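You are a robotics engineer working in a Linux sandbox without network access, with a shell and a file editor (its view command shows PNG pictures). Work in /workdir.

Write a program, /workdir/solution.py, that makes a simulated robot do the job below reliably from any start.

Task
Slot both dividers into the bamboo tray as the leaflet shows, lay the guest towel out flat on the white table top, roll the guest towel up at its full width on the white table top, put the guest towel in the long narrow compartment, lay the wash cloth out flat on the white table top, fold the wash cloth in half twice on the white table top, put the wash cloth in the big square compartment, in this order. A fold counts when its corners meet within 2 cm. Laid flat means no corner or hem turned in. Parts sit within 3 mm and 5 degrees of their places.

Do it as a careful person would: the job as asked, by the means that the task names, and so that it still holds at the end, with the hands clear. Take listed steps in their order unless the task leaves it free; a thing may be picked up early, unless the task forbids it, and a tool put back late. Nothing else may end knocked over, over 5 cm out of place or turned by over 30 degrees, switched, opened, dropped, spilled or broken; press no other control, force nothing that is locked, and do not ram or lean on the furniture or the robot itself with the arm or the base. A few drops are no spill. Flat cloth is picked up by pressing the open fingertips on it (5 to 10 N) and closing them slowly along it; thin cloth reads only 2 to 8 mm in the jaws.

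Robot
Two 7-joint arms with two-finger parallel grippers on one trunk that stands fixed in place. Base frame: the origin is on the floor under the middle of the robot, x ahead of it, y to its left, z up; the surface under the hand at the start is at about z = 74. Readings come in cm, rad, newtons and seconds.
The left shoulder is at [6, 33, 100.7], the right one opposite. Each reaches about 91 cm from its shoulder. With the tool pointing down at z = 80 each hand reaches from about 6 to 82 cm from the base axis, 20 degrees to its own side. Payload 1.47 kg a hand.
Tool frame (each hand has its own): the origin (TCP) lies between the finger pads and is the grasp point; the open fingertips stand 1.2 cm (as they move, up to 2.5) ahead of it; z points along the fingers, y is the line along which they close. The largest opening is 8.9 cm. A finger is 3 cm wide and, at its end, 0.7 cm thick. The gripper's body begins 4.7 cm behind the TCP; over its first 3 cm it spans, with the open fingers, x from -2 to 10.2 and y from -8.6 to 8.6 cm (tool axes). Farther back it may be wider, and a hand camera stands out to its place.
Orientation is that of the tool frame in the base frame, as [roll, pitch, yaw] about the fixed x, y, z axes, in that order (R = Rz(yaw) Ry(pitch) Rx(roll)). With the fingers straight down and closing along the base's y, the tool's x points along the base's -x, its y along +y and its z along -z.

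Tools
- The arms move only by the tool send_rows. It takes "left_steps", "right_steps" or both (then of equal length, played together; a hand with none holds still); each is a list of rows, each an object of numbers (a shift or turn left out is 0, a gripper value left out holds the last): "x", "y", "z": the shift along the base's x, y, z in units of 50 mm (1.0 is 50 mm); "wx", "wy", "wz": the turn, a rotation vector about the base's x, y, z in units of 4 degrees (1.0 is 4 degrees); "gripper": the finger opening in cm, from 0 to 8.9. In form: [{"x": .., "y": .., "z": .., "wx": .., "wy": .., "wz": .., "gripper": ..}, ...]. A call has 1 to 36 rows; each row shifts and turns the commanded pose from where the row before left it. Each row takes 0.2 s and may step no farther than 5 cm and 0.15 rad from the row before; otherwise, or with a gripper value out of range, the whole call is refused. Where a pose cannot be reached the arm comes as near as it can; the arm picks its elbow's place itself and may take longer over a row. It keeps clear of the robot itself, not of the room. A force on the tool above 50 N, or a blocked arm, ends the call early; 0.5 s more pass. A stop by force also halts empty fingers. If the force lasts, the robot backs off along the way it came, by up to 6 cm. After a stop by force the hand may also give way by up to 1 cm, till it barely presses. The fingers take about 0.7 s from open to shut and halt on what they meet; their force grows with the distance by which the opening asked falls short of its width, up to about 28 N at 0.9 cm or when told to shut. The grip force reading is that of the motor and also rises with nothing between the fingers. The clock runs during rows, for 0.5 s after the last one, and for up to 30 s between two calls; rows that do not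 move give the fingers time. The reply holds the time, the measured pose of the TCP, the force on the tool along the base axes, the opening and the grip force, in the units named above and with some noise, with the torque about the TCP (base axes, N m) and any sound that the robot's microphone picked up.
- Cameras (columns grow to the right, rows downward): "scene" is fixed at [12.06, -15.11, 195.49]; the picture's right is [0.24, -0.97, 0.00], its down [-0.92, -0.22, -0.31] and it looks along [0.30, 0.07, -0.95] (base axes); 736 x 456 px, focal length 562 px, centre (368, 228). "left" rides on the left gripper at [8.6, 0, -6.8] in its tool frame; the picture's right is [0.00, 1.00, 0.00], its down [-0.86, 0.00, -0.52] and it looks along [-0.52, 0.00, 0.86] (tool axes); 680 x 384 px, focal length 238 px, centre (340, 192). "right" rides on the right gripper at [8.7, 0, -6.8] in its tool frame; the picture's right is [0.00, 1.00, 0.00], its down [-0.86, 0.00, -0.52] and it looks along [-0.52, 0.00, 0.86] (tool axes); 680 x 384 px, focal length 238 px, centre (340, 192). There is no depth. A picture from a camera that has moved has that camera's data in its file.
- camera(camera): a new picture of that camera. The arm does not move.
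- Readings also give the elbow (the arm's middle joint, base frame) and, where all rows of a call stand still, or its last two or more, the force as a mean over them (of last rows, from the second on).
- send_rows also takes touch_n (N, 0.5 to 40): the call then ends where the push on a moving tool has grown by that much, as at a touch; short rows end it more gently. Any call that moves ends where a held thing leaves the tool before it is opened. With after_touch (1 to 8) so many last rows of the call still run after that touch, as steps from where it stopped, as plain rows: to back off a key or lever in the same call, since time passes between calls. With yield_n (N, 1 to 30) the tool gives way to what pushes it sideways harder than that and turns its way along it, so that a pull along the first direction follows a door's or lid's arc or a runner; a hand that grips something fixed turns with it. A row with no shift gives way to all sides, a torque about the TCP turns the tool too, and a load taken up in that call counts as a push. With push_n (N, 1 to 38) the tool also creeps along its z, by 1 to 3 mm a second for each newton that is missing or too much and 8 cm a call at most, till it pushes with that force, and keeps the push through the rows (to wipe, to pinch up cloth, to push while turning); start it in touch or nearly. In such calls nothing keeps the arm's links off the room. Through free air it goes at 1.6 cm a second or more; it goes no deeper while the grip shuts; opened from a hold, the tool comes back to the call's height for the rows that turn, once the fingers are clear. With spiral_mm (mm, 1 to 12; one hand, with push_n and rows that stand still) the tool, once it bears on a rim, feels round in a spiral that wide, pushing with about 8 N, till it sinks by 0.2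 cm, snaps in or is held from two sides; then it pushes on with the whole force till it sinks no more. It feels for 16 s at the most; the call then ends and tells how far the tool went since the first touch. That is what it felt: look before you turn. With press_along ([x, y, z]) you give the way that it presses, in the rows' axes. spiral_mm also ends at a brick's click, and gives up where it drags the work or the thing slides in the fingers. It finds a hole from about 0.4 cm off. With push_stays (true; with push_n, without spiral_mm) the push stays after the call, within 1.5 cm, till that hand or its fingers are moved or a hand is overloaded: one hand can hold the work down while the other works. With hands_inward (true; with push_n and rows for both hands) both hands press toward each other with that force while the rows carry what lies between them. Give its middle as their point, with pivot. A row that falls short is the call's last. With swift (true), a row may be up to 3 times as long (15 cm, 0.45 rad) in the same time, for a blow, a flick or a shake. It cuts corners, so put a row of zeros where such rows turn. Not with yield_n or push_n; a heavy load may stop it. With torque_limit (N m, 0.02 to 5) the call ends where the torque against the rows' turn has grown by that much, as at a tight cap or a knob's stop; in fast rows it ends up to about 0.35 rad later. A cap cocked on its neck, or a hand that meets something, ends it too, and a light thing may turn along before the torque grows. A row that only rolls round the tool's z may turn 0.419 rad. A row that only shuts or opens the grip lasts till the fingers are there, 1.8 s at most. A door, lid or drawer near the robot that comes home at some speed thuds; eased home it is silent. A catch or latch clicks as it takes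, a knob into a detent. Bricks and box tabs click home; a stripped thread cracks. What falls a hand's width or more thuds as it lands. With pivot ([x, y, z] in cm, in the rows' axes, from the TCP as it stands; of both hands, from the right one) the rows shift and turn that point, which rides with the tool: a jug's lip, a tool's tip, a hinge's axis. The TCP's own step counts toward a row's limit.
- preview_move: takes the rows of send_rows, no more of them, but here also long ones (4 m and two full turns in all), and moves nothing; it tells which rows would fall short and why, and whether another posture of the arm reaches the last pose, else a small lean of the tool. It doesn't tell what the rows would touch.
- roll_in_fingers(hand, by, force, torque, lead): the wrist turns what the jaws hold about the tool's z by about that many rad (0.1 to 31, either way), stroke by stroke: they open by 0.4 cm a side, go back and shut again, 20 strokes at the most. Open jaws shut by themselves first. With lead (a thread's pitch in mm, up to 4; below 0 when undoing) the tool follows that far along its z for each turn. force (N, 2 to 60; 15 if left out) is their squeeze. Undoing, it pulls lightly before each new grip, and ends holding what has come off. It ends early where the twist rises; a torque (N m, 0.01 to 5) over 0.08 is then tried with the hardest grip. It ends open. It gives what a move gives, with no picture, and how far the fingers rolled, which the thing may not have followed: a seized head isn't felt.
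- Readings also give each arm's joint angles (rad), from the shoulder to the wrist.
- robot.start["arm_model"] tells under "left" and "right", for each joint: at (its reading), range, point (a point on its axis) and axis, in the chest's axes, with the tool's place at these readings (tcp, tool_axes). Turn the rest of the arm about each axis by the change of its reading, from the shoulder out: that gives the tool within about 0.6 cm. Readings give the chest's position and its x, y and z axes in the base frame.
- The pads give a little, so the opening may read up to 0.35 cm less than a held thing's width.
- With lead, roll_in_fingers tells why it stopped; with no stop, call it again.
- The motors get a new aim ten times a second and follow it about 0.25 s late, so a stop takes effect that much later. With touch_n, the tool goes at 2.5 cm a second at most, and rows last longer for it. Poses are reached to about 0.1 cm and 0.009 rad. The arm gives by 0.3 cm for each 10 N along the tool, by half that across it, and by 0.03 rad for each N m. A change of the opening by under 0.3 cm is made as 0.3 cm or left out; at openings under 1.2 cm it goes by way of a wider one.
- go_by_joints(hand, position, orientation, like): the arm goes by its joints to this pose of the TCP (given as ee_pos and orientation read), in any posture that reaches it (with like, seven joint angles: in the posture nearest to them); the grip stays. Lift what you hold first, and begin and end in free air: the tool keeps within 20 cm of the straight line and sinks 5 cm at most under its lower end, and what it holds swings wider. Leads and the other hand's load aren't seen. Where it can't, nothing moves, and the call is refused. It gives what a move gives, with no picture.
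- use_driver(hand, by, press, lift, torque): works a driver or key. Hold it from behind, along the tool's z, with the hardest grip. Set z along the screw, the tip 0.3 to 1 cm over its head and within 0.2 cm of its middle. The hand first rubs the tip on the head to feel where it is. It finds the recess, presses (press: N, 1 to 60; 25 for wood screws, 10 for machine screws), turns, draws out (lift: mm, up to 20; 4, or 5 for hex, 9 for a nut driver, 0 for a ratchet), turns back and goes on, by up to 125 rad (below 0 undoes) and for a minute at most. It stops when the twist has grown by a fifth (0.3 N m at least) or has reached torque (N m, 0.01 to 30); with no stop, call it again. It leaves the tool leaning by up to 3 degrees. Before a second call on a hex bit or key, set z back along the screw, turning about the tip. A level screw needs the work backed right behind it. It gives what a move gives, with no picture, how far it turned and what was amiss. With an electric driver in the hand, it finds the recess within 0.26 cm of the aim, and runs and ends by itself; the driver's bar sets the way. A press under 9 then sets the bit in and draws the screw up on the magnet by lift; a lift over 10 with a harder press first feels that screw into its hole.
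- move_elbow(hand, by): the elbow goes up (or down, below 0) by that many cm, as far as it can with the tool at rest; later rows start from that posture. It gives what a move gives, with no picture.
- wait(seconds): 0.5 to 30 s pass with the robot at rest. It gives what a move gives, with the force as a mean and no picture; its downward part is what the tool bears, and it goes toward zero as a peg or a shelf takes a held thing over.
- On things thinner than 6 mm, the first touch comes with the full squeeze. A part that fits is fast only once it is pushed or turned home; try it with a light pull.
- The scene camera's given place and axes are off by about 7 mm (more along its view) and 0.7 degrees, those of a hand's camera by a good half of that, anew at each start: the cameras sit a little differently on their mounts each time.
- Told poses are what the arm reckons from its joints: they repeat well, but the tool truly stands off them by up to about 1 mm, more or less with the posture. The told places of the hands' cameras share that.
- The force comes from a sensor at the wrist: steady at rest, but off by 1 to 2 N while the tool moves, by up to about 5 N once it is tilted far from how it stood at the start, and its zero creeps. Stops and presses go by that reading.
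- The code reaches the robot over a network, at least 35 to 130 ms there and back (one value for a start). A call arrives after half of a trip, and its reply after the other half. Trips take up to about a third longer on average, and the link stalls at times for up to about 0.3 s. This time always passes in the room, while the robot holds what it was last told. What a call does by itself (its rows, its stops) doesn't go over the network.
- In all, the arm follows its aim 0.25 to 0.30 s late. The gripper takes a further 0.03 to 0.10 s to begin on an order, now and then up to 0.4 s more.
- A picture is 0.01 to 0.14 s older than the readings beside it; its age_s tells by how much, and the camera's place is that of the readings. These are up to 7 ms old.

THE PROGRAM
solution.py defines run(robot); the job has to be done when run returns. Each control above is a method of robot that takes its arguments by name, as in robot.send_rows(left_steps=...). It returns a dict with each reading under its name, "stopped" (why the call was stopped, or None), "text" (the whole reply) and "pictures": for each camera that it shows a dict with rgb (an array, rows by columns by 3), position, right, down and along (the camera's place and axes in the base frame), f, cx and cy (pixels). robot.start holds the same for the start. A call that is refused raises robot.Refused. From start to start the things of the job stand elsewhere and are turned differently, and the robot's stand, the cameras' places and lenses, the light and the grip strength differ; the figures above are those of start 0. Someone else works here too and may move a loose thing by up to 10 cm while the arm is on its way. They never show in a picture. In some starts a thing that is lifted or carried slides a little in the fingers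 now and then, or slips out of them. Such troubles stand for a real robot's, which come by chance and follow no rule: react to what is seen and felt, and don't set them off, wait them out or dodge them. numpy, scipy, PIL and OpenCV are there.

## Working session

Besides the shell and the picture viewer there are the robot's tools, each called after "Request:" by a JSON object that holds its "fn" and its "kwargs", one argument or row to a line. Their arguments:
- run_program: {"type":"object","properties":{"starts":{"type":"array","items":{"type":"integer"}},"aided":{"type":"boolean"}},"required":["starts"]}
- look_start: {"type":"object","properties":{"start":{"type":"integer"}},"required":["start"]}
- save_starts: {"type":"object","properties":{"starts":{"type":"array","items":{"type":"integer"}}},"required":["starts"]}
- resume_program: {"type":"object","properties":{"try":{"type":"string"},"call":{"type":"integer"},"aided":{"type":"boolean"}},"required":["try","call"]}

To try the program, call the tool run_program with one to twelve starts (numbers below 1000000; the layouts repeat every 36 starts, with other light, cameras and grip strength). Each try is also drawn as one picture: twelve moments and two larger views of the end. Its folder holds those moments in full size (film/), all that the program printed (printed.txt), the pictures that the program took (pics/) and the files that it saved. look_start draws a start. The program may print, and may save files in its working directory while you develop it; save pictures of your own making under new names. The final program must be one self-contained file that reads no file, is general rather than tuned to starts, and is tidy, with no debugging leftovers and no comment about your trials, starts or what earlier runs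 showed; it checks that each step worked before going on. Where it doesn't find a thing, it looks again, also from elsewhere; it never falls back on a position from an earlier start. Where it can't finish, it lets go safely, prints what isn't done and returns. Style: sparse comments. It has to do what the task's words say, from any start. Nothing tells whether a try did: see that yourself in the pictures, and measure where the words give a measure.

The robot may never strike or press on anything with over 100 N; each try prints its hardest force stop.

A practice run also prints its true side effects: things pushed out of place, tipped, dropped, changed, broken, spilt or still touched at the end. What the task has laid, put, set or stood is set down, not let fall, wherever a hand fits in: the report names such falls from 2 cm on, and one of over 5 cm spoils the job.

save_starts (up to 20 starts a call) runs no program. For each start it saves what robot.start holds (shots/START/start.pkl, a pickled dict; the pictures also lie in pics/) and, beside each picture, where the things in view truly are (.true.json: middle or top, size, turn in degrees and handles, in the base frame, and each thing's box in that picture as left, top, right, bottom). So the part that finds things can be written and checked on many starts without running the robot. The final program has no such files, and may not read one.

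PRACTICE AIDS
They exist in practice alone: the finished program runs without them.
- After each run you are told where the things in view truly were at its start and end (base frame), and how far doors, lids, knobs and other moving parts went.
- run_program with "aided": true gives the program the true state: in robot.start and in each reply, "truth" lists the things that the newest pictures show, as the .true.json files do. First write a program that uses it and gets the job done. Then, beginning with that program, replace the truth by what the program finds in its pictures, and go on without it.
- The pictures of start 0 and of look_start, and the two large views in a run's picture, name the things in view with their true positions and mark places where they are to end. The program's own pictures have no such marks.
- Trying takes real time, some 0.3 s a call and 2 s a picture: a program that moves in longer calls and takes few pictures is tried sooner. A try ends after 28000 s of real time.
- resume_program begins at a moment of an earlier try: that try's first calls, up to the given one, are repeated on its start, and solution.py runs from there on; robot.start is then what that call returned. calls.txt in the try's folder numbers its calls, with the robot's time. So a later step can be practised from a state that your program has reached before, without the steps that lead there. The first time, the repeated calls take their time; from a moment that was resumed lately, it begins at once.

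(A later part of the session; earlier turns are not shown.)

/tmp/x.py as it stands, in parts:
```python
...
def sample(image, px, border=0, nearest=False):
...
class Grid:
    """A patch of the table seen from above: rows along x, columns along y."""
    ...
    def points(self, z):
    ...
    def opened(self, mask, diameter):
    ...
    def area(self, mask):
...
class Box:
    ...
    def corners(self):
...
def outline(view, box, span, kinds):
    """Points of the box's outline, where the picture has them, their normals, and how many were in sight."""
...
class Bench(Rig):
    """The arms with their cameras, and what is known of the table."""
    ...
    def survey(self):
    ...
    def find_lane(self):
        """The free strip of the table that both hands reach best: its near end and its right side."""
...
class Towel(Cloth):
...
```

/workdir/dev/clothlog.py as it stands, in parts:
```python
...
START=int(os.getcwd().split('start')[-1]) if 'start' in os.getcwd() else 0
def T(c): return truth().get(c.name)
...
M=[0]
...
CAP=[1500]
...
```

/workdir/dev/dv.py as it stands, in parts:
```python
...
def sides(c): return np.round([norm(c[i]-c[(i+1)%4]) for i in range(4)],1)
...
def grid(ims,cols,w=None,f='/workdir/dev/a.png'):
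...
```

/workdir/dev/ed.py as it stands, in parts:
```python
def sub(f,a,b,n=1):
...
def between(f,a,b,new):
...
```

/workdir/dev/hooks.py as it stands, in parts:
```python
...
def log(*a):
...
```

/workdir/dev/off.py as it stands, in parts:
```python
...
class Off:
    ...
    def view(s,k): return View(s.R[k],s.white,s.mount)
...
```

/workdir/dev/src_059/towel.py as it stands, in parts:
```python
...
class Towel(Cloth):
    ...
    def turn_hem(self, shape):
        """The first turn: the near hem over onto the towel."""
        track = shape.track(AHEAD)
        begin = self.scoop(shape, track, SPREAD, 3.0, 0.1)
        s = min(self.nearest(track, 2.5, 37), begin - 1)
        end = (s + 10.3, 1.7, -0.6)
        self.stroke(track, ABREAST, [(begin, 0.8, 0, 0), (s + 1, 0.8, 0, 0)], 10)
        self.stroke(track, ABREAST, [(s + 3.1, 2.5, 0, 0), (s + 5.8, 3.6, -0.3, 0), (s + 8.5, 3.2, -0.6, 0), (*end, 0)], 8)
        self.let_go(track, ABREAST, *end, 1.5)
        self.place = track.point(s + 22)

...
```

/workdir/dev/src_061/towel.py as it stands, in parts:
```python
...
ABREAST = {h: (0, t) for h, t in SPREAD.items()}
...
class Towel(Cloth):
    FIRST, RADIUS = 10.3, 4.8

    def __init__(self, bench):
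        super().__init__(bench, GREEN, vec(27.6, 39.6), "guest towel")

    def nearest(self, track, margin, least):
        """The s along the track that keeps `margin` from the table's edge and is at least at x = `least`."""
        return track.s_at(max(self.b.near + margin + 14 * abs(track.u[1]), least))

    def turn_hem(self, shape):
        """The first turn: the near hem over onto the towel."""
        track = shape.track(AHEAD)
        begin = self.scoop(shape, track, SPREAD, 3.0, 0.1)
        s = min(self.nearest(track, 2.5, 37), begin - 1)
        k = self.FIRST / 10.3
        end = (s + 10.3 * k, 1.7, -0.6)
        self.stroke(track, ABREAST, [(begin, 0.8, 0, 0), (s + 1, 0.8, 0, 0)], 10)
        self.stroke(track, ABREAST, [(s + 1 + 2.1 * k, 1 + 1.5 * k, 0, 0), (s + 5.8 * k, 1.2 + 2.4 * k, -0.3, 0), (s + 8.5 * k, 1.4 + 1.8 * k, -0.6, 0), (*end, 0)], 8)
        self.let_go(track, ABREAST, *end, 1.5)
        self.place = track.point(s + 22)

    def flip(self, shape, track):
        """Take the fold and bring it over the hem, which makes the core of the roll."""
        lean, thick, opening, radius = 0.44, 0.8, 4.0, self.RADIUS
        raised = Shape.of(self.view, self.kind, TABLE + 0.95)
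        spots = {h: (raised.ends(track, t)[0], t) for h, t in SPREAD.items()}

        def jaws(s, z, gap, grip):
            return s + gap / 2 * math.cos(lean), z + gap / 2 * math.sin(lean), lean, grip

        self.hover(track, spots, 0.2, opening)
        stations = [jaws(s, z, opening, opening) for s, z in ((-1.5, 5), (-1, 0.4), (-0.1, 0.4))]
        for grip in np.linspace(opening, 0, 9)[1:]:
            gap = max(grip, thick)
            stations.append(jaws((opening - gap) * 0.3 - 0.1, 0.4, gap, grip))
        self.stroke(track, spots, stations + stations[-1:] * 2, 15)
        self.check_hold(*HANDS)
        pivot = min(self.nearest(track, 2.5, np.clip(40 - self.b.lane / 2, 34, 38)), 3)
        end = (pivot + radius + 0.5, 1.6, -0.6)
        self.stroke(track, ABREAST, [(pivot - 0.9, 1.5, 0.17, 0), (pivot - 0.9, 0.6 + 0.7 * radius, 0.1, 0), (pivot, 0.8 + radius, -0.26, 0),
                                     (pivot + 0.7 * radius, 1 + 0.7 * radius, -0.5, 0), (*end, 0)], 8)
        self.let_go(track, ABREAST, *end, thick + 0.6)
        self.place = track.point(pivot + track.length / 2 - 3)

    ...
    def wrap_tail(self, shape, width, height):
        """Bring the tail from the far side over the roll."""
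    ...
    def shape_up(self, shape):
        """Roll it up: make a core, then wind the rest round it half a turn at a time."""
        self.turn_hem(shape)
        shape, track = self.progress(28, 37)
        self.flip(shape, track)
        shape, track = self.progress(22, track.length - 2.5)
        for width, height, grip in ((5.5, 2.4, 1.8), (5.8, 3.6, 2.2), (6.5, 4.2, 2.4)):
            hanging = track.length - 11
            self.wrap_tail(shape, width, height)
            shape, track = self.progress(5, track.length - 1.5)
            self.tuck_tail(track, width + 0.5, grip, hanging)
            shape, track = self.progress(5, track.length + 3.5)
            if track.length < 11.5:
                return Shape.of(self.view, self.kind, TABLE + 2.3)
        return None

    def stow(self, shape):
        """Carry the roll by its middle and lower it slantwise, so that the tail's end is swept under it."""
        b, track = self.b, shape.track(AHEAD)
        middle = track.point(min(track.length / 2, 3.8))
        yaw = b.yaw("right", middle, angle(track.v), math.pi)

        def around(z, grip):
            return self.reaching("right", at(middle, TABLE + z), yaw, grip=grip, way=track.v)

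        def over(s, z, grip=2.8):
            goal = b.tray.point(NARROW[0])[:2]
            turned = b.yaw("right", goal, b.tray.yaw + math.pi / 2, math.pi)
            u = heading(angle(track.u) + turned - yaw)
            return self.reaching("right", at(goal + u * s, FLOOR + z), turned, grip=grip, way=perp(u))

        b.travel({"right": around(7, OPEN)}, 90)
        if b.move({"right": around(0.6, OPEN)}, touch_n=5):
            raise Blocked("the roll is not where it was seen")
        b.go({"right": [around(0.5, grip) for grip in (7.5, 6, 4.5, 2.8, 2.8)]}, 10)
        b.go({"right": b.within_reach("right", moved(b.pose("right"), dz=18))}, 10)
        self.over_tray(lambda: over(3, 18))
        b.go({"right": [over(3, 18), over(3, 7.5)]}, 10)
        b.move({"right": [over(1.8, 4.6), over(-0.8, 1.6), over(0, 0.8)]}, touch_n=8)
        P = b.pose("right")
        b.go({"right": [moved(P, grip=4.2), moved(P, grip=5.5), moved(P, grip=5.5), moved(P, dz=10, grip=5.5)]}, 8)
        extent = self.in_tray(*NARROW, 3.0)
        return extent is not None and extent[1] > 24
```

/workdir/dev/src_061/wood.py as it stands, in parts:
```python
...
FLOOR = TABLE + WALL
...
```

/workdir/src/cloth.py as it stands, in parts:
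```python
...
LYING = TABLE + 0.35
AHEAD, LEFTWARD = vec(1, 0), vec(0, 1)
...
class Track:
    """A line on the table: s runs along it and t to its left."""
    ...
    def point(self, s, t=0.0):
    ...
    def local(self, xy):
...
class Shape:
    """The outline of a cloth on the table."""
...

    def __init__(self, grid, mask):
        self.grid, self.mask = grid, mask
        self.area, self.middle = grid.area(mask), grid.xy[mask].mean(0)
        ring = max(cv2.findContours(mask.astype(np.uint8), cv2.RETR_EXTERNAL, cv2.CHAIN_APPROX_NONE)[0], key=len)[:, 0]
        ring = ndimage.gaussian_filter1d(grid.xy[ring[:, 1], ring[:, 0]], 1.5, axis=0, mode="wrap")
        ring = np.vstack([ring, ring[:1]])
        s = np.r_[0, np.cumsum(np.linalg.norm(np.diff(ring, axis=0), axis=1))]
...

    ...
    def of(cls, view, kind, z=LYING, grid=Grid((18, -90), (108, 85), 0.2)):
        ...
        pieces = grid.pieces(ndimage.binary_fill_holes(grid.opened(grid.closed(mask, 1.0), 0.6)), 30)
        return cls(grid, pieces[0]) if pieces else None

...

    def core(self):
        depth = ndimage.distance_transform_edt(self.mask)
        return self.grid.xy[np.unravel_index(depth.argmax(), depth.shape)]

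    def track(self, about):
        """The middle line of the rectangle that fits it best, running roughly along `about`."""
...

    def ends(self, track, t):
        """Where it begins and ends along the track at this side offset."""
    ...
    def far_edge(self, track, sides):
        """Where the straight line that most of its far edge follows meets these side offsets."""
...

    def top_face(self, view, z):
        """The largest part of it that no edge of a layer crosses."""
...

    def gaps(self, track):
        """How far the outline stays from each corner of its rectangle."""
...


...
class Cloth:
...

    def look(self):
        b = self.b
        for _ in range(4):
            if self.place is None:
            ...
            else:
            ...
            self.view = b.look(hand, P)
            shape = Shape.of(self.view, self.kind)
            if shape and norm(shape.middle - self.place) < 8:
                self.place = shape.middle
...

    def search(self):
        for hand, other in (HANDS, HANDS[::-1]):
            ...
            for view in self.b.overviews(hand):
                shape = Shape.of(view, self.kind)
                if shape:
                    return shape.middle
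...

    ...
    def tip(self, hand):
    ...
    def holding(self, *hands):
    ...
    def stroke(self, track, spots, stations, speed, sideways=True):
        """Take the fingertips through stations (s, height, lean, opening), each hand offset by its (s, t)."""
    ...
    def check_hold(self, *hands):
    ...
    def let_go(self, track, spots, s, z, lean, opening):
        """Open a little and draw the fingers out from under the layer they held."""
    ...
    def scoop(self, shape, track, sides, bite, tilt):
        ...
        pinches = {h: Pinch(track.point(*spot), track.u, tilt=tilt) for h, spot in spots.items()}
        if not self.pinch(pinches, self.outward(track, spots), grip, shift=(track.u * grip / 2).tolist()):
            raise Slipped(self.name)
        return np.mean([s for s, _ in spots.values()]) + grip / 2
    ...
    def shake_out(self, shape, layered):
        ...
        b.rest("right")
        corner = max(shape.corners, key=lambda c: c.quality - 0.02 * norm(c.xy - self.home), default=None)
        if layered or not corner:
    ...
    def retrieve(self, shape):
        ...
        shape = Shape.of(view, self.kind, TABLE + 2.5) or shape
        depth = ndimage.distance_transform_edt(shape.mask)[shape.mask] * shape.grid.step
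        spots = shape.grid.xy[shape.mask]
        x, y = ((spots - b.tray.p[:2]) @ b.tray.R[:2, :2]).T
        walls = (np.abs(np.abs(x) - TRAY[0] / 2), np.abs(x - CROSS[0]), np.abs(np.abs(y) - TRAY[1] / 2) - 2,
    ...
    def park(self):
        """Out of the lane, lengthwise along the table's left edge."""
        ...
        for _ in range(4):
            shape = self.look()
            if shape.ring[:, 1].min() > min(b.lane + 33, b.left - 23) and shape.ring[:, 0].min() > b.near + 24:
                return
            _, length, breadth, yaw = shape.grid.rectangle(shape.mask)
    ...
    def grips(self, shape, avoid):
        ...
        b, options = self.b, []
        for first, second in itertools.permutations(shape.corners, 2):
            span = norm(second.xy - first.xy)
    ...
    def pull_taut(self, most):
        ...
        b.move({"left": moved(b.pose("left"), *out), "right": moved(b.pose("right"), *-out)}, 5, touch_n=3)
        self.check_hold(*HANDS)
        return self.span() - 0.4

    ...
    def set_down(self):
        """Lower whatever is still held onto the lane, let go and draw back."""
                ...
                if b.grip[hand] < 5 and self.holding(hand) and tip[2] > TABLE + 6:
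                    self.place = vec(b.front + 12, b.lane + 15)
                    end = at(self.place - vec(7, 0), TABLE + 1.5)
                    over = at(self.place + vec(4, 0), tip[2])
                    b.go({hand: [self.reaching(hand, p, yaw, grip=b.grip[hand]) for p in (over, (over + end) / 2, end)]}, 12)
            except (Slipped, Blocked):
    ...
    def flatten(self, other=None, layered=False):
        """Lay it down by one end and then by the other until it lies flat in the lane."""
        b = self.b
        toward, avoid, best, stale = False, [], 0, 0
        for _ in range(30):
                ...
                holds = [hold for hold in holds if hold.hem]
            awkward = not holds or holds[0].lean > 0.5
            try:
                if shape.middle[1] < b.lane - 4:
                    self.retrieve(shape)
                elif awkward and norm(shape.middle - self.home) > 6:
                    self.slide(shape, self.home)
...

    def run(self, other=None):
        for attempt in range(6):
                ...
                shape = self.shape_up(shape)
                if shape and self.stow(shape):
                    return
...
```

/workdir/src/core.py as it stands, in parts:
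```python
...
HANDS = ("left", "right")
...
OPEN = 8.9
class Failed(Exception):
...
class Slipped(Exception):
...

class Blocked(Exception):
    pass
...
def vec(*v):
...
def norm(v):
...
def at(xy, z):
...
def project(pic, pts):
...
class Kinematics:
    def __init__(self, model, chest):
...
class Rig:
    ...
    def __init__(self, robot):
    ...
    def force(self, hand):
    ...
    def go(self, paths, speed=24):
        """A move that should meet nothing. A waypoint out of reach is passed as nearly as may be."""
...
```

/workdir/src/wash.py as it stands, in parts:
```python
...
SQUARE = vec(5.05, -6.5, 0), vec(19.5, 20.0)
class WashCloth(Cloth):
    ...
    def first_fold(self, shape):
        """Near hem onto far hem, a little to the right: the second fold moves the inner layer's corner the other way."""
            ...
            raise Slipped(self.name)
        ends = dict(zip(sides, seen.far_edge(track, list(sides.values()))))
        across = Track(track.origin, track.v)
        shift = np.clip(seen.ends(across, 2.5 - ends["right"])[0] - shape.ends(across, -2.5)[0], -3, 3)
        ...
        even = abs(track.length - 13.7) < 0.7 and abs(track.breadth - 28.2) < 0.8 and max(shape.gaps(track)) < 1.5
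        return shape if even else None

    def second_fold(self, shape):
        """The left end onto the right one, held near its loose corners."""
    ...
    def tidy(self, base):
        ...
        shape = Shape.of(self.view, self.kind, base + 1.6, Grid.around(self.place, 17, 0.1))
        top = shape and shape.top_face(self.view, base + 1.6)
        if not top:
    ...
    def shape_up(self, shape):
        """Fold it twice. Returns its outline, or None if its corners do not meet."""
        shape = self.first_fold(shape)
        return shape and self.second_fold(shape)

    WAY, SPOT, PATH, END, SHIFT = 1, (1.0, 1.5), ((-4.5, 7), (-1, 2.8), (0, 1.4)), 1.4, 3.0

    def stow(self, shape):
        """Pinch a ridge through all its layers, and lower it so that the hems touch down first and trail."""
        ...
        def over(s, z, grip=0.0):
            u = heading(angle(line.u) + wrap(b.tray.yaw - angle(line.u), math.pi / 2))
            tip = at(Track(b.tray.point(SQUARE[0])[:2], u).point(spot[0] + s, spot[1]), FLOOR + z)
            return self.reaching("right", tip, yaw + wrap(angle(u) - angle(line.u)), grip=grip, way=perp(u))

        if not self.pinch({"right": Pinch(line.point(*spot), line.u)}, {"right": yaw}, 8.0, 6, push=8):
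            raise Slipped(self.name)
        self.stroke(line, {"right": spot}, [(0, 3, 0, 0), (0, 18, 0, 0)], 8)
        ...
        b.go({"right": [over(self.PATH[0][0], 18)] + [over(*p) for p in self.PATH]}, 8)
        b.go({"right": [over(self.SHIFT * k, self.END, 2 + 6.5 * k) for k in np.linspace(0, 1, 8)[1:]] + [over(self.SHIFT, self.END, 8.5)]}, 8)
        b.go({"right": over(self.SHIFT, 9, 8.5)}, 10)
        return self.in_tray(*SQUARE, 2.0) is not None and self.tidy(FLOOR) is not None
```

View /workdir/dev/a.png

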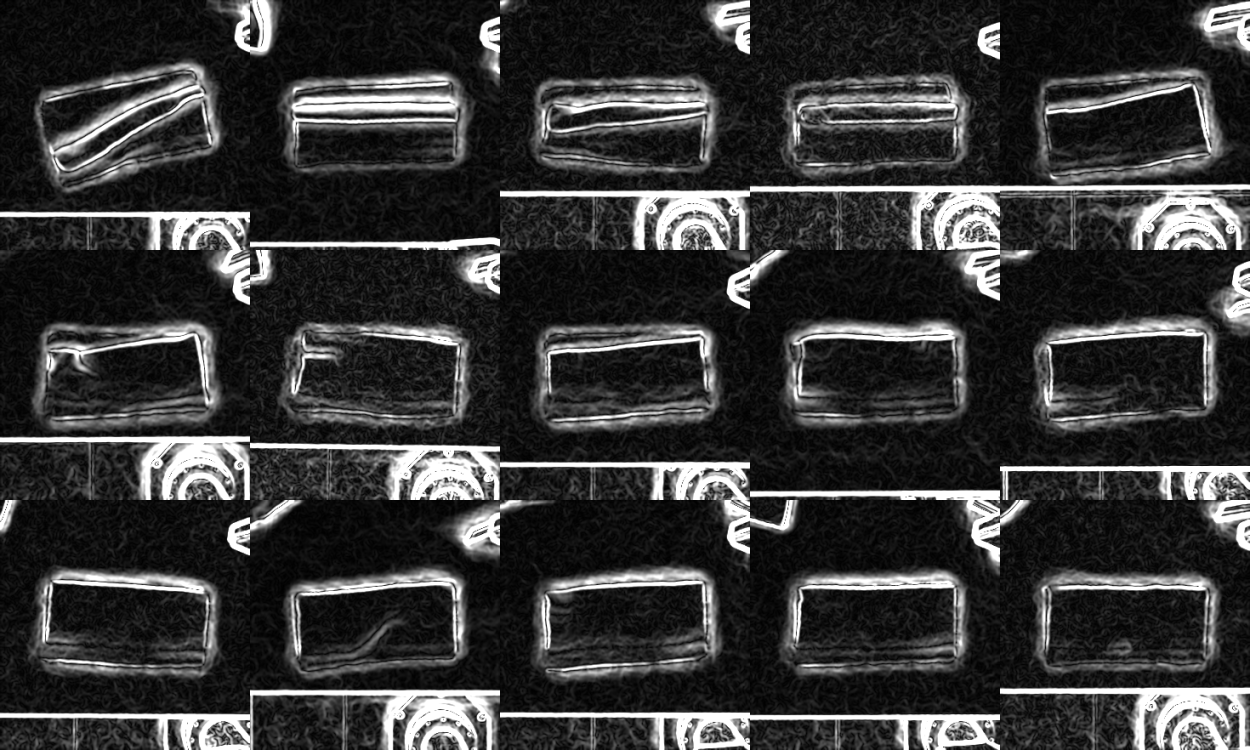

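```bash
cd /workdir; python3 - <<'E'
import sys; sys.path[:0]=['/workdir/dev']
from ed import *
f='src/cloth.py'
sub('src/core.py','''class Blocked(Exception):''','''class Missed(Slipped):
    pass


class Blocked(Exception):''')
sub(f,'''    def __init__(self, grid, mask):
        self.grid, self.mask = grid, mask
''','''    def __init__(self, grid, mask, z):
        self.grid, self.mask, self.z = grid, mask, z
''')
sub(f,'return cls(grid, pieces[0]) if pieces','return cls(grid, pieces[0], z) if pieces')
between(f,'    def top_face(','    def gaps(','''    def steps(self, view):
        """Where the shading shows the edge of a layer."""
        light = cv2.GaussianBlur(sample(view.light, project(view.pic, self.grid.points(self.z))), (0, 0), 1)
        return np.hypot(*np.gradient(light, self.grid.step)) > 0.13

    def depth(self):
        return ndimage.distance_transform_edt(self.mask) * self.grid.step

    def smooth(self, view):
        return self.grid.area(self.steps(view) & (self.depth() > 2)) < 3

    def top_face(self, view):
        """The largest part of it that no edge of a layer crosses."""
        pieces = self.grid.pieces(self.grid.opened(self.mask & ~self.steps(view), 2.0), 30)
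        return Shape(self.grid, ndimage.binary_fill_holes(pieces[0]), self.z) if pieces else None

''')
between(f,'    def core(self):','    def track(','''    def core(self):
        return self.grid.xy[self.mask][self.depth()[self.mask].argmax()]

''')
sub(f,'''        depth = ndimage.distance_transform_edt(shape.mask)[shape.mask] * shape.grid.step
        spots = shape.grid.xy[shape.mask]
''','''        depth, spots = shape.depth()[shape.mask], shape.grid.xy[shape.mask]
''')
sub(f,'''    def look(self):
        b = self.b
''','''    def outline(self, view):
        return Shape.of(view, self.kind, LYING, Grid((self.b.near - 0.5, -90), (108, 85), 0.2))

    def look(self):
        b = self.b
''')
sub(f,'''            shape = Shape.of(self.view, self.kind)
            if shape and norm''','''            shape = self.outline(self.view)
            if shape and norm''')
sub(f,'''                shape = Shape.of(view, self.kind)
                if shape:''','''                shape = self.outline(view)
                if shape:''')
sub(f,'''shift=(track.u * grip / 2).tolist()):
            raise Slipped(self.name)''','''shift=(track.u * grip / 2).tolist()):
            raise Missed(self.name)''')
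sub(f,'''        for first, second in itertools.permutations(shape.corners, 2):''','''        for first, second in itertools.permutations(self.corners(shape), 2):''')
sub(f,'''corner = max(shape.corners, key''','''corner = max(self.corners(shape), key''')
sub(f,'''    def search(self):''','''    def corners(self, shape):
        return [corner for corner in shape.corners if corner.xy[0] > self.b.near + 0.6]

    def search(self):''')
sub(f,'''                    self.place = vec(b.front + 12, b.lane + 15)
                    end = at(self.place - vec(7, 0), TABLE + 1.5)
                    over = at(self.place + vec(4, 0), tip[2])
''','''                    self.place = vec(b.front + 17, b.lane + 15)
                    over, end = at(self.place + AHEAD * 5, tip[2]), at(self.place - AHEAD * 4, TABLE + 1.5)
''')
sub(f,'toward, avoid, best, stale = False, [], 0, 0','toward, avoid, best, stale, slides = False, [], 0, 0, 0')
sub(f,'''            awkward = not holds or holds[0].lean > 0.5
''','''            awkward = not holds or holds[0].lean > 0.5
            slides = slides + 1 if awkward and norm(shape.middle - self.home) > 6 and slides < 2 else 0
''')
sub(f,'elif awkward and norm(shape.middle - self.home) > 6:','elif slides:')
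sub(f,'''    def run(self, other=None):''','''    def attempt(self, step, shape, *args):
        """Do a step, and again from a fresh look if its pinch missed and left the cloth as it was."""
        before = shape.track(AHEAD)
        for _ in range(3):
            try:
                return step(shape, *args)
            except Missed:
                self.set_down()
            shape = Shape.of(self.view, self.kind, shape.z, self.look().grid) if False else self.again(shape)
        raise Slipped(self.name)

    def run(self, other=None):''')
between(f,'    def attempt(self','    def run(self','''    def attempt(self, step, shape, *args):
        """Do a step, and again from a fresh look if its pinch missed and left the cloth as it was."""
        before = shape.track(AHEAD)
        for _ in range(3):
            try:
                return step(shape, *args)
            except Missed:
                self.set_down()
            self.look()
            shape = Shape.of(self.view, self.kind, shape.z)
            after = shape.track(before.u)
            if max(abs(after.length - before.length), abs(after.breadth - before.breadth)) > 1.0 or abs(after.u[1]) > 0.4:
                break
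        raise Slipped(self.name)

''')
sub(f,'if shape and self.stow(shape):','if shape and self.attempt(self.stow, shape):')

f='src/wash.py'
sub(f,'''        ends = dict(zip(sides, seen.far_edge(track, list(sides.values()))))
''','''        ends = dict(zip(sides, seen.far_edge(track, list(sides.values())) + vec(-0.3, 0.2)))
''')
sub(f,'''        self.look()
        shape = Shape.of(self.view, self.kind, TABLE + 0.7)
''','''        grid = Grid.around(self.look().middle, 22, 0.15)
        shape = Shape.of(self.view, self.kind, TABLE + 0.7, grid)
''')
sub(f,'return shape if even else None','return shape if even and shape.smooth(self.view) else None')
sub(f,'shape.top_face(self.view, base + 1.6)','shape.top_face(self.view)')
sub(f,'''        shape = self.first_fold(shape)
        return shape and self.second_fold(shape)''','''        shape = self.first_fold(shape)
        return shape and self.attempt(self.second_fold, shape)''')
sub(f,'''8.0, 6, push=8):
            raise Slipped''','''8.0, 6, push=8):
            raise Missed''')

f='src/towel.py'
sub(f,'''    FIRST, RADIUS = 10.3, 4.8

''','')
between(f,'        k = self.FIRST','        self.let_go(track, ABREAST, *end, 1.5)','''        end = (s + 10.3, 1.7, -0.6)
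        self.stroke(track, ABREAST, [(begin, 0.8, 0, 0), (s + 1, 0.8, 0, 0)], 10)
        self.stroke(track, ABREAST, [(s + 3.1, 2.5, 0, 0), (s + 5.8, 3.6, -0.3, 0), (s + 8.5, 3.2, -0.6, 0), (*end, 0)], 8)
''')
sub(f,'''    def flip(self, shape, track):
        """Take the fold and bring it over the hem, which makes the core of the roll."""
        lean, thick, opening, radius = 0.44, 0.8, 4.0, self.RADIUS
''','''    def flip(self, shape):
        """Take the fold and bring it over the hem, which makes the core of the roll."""
        track, lean, thick, opening = shape.track(AHEAD), 0.44, 0.8, 4.0
''')
between(f,'''        self.check_hold(*HANDS)
        pivot =''','        self.let_go(track, ABREAST, *end, thick','''        if not self.holding(*HANDS):
            raise Missed(self.name)
        pivot = min(self.nearest(track, 2.5, np.clip(40 - self.b.lane / 2, 34, 38)), 3)
        end = (pivot + 5.3, 1.6, -0.6)
        self.stroke(track, ABREAST, [(pivot - 0.9, 1.5, 0.17, 0), (pivot - 0.9, 4.0, 0.1, 0), (pivot, 5.6, -0.26, 0),
                                     (pivot + 3.4, 4.4, -0.5, 0), (*end, 0)], 8)
''')
sub(f,'self.flip(shape, track)','self.attempt(self.flip, shape)')
sub(f,'self.wrap_tail(shape, width, height)','self.attempt(self.wrap_tail, shape, width, height)')
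sub(f,'track.length < 11.5','track.length < 12.2')
sub(f,'''        middle = track.point(min(track.length / 2, 3.8))
''','''        near, far = shape.ends(track, 0)
        middle = track.point(near + min((far - near) / 2, 3.8))
''')
sub(f,'''            raise Blocked("the roll is not where it was seen")
        b.go({"right": [around(0.5, grip) for grip in (7.5, 6, 4.5, 2.8, 2.8)]}, 10)
''','''            b.go({"right": around(7, OPEN)}, 10)
            raise Missed(self.name)
        b.go({"right": [around(0.5, grip) for grip in (7.5, 6, 4.5, 2.8, 2.8)]}, 10)
''')
E
grep -n "Shape(" -r src dev/clothlog.py; sed -n '/def stow/,$p' src/towel.py; grep -h "in_tray guest" runs/05[89]*/log.txt runs/06[01]*/log.txt | head -30
```

```text
src/cloth.py:119:        return Shape(self.grid, ndimage.binary_fill_holes(pieces[0]), self.z) if pieces else None
    def stow(self, shape):
        """Carry the roll by its middle and lower it slantwise, so that the tail's end is swept under it."""
        b, track = self.b, shape.track(AHEAD)
        near, far = shape.ends(track, 0)
        middle = track.point(near + min((far - near) / 2, 3.8))
        yaw = b.yaw("right", middle, angle(track.v), math.pi)

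        def around(z, grip):
            return self.reaching("right", at(middle, TABLE + z), yaw, grip=grip, way=track.v)

        def over(s, z, grip=2.8):
            goal = b.tray.point(NARROW[0])[:2]
            turned = b.yaw("right", goal, b.tray.yaw + math.pi / 2, math.pi)
            u = heading(angle(track.u) + turned - yaw)
            return self.reaching("right", at(goal + u * s, FLOOR + z), turned, grip=grip, way=perp(u))

        b.travel({"right": around(7, OPEN)}, 90)
        if b.move({"right": around(0.6, OPEN)}, touch_n=5):
            b.go({"right": around(7, OPEN)}, 10)
            raise Missed(self.name)
        b.go({"right": [around(0.5, grip) for grip in (7.5, 6, 4.5, 2.8, 2.8)]}, 10)
        b.go({"right": b.within_reach("right", moved(b.pose("right"), dz=18))}, 10)
        self.over_tray(lambda: over(3, 18))
        b.go({"right": [over(3, 18), over(3, 7.5)]}, 10)
        b.move({"right": [over(1.8, 4.6), over(-0.8, 1.6), over(0, 0.8)]}, touch_n=8)
        P = b.pose("right")
        b.go({"right": [moved(P, grip=4.2), moved(P, grip=5.5), moved(P, grip=5.5), moved(P, dz=10, grip=5.5)]}, 8)
        extent = self.in_tray(*NARROW, 3.0)
        return extent is not None and extent[1] > 24
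[289 597s] in_tray guest towel [ 8.05 26.56] 80.0
[280 586s] in_tray guest towel [ 8.54 26.47] 80.0
[283 573s] in_tray guest towel [ 8.8  26.22] 79.6
[185 442s] in_tray guest towel [ 9.11 26.55] 79.1
[190 464s] in_tray guest towel None 80.4
[186 451s] in_tray guest towel [ 7.96 26.53] 80.5
[260 664s] in_tray guest towel None 81.7
```

```bash
cd /workdir; python3 - <<'E'
import sys; sys.path[:0]=['/workdir/dev']
from ed import *
f='src/wash.py'
sub(f,"WAY, SPOT, PATH, END, SHIFT = 1, (1.0, 1.5), ((-4.5, 7), (-1, 2.8), (0, 1.4)), 1.4, 3.0","WAY, SPOT, PATH, END, SHIFT, OFF, OPENING = 1, (1.0, 1.5), ((-3.5, 7), (-1, 2.8), (0, 1.4)), 1.4, 2.5, -1, 7.5")
sub(f,"point(spot[0] + s, spot[1])","point(spot[0] + s + self.OFF, spot[1])")
sub(f,"2 + 6.5 * k) for k in np.linspace(0, 1, 8)[1:]] + [over(self.SHIFT, self.END, 8.5)]}, 8)","2 + (self.OPENING - 2) * k) for k in np.linspace(0, 1, 8)[1:]] + [over(self.SHIFT, self.END, self.OPENING)]}, 8)\n        self.f = b.force('right')")
sub(f,"over(self.SHIFT, 9, 8.5)","over(self.SHIFT, 9, self.OPENING)")
f='src/cloth.py'
sub(f,'''            if max(abs(after.length - before.length), abs(after.breadth - before.breadth)) > 1.0 or abs(after.u[1]) > 0.4:
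''','''            change = max(abs(after.length - before.length), abs(after.breadth - before.breadth))
            if change > 1 or abs(after.u[1]) > 0.4 or shape.middle[1] < self.b.lane:
''')
E
cat > dev/x_stow.py <<'E'
from clothlog import *
VAR={'A':dict(WAY=1,SPOT=(1,1.5),OFF=-1,SHIFT=2.5,OPENING=7.5,END=1.4),
     'B':dict(WAY=1,SPOT=(1,1.5),OFF=-.5,SHIFT=1.0,OPENING=8.0,END=1.1),
     'C':dict(WAY=1,SPOT=(2,1.0),OFF=-1,SHIFT=1.5,OPENING=7.5,END=1.4),
     'D':dict(WAY=0,SPOT=(1.3,-.7),OFF=-1,SHIFT=2.5,OPENING=7.5,END=1.4)}
def mx(c): return distance.pdist(np.array(T(c)['own_corners'])[:,:2]).max()
def experiment(robot,names):
    b=Bench(robot); t=Towel(b); c=WashCloth(b)
    b.survey(); b.find_lane(); t.park(); i=0
    for n in range(5):
        sh=c.flatten(t,n>0)
        try:
            sh=c.first_fold(sh)
            if not sh: continue
            c.attempt(c.second_fold,sh); sh=Shape.of(c.view,c.kind,TABLE+1.6); m=mx(c); k=0
            if m>3.2: continue
            while m<3.6 and k<9:
                if b.now['t']>CAP[0]: raise Failed('cap')
                v=names[i%len(names)]; i+=1; k+=1
                for a,x in VAR[v].items(): setattr(c,a,x)
                p=b.tray.p.copy(); r=c.stow(sh); sh=Shape.of(c.view,c.kind,FLOOR+1.6); tr=sh.track(LEFTWARD)
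                off=Track(b.tray.point(SQUARE[0])[:2],tr.u).local(tr.point(tr.length/2))
                log('STOWED',v,k,r,'%.1f>%.1f'%(m,mx(c)),'%.1fx%.1f'%(tr.length,tr.breadth),'top %.1f'%(T(c)['top_z']-FLOOR),'off',off.round(1),'F',c.f.round(0),'tray %.1f'%norm(p-b.tray.p),'img',M[0]); m=mx(c)
            return
        except (Slipped,Blocked) as e: log('EXC',str(e)[:60]); c.set_down()
E
cat > solution.py <<'E'
import sys; sys.path[:0]=['/workdir/dev']
from x_stow import *
CAP[0]=520
def run(robot):
    k=START%4; n='ABCD'
    try: experiment(robot,n[k:]+n[:k])
    except Failed as e: log('END',e)
E
python3 -c "
import sys; sys.path[:0]=['src']
import main"
```

```text
(no output)
```

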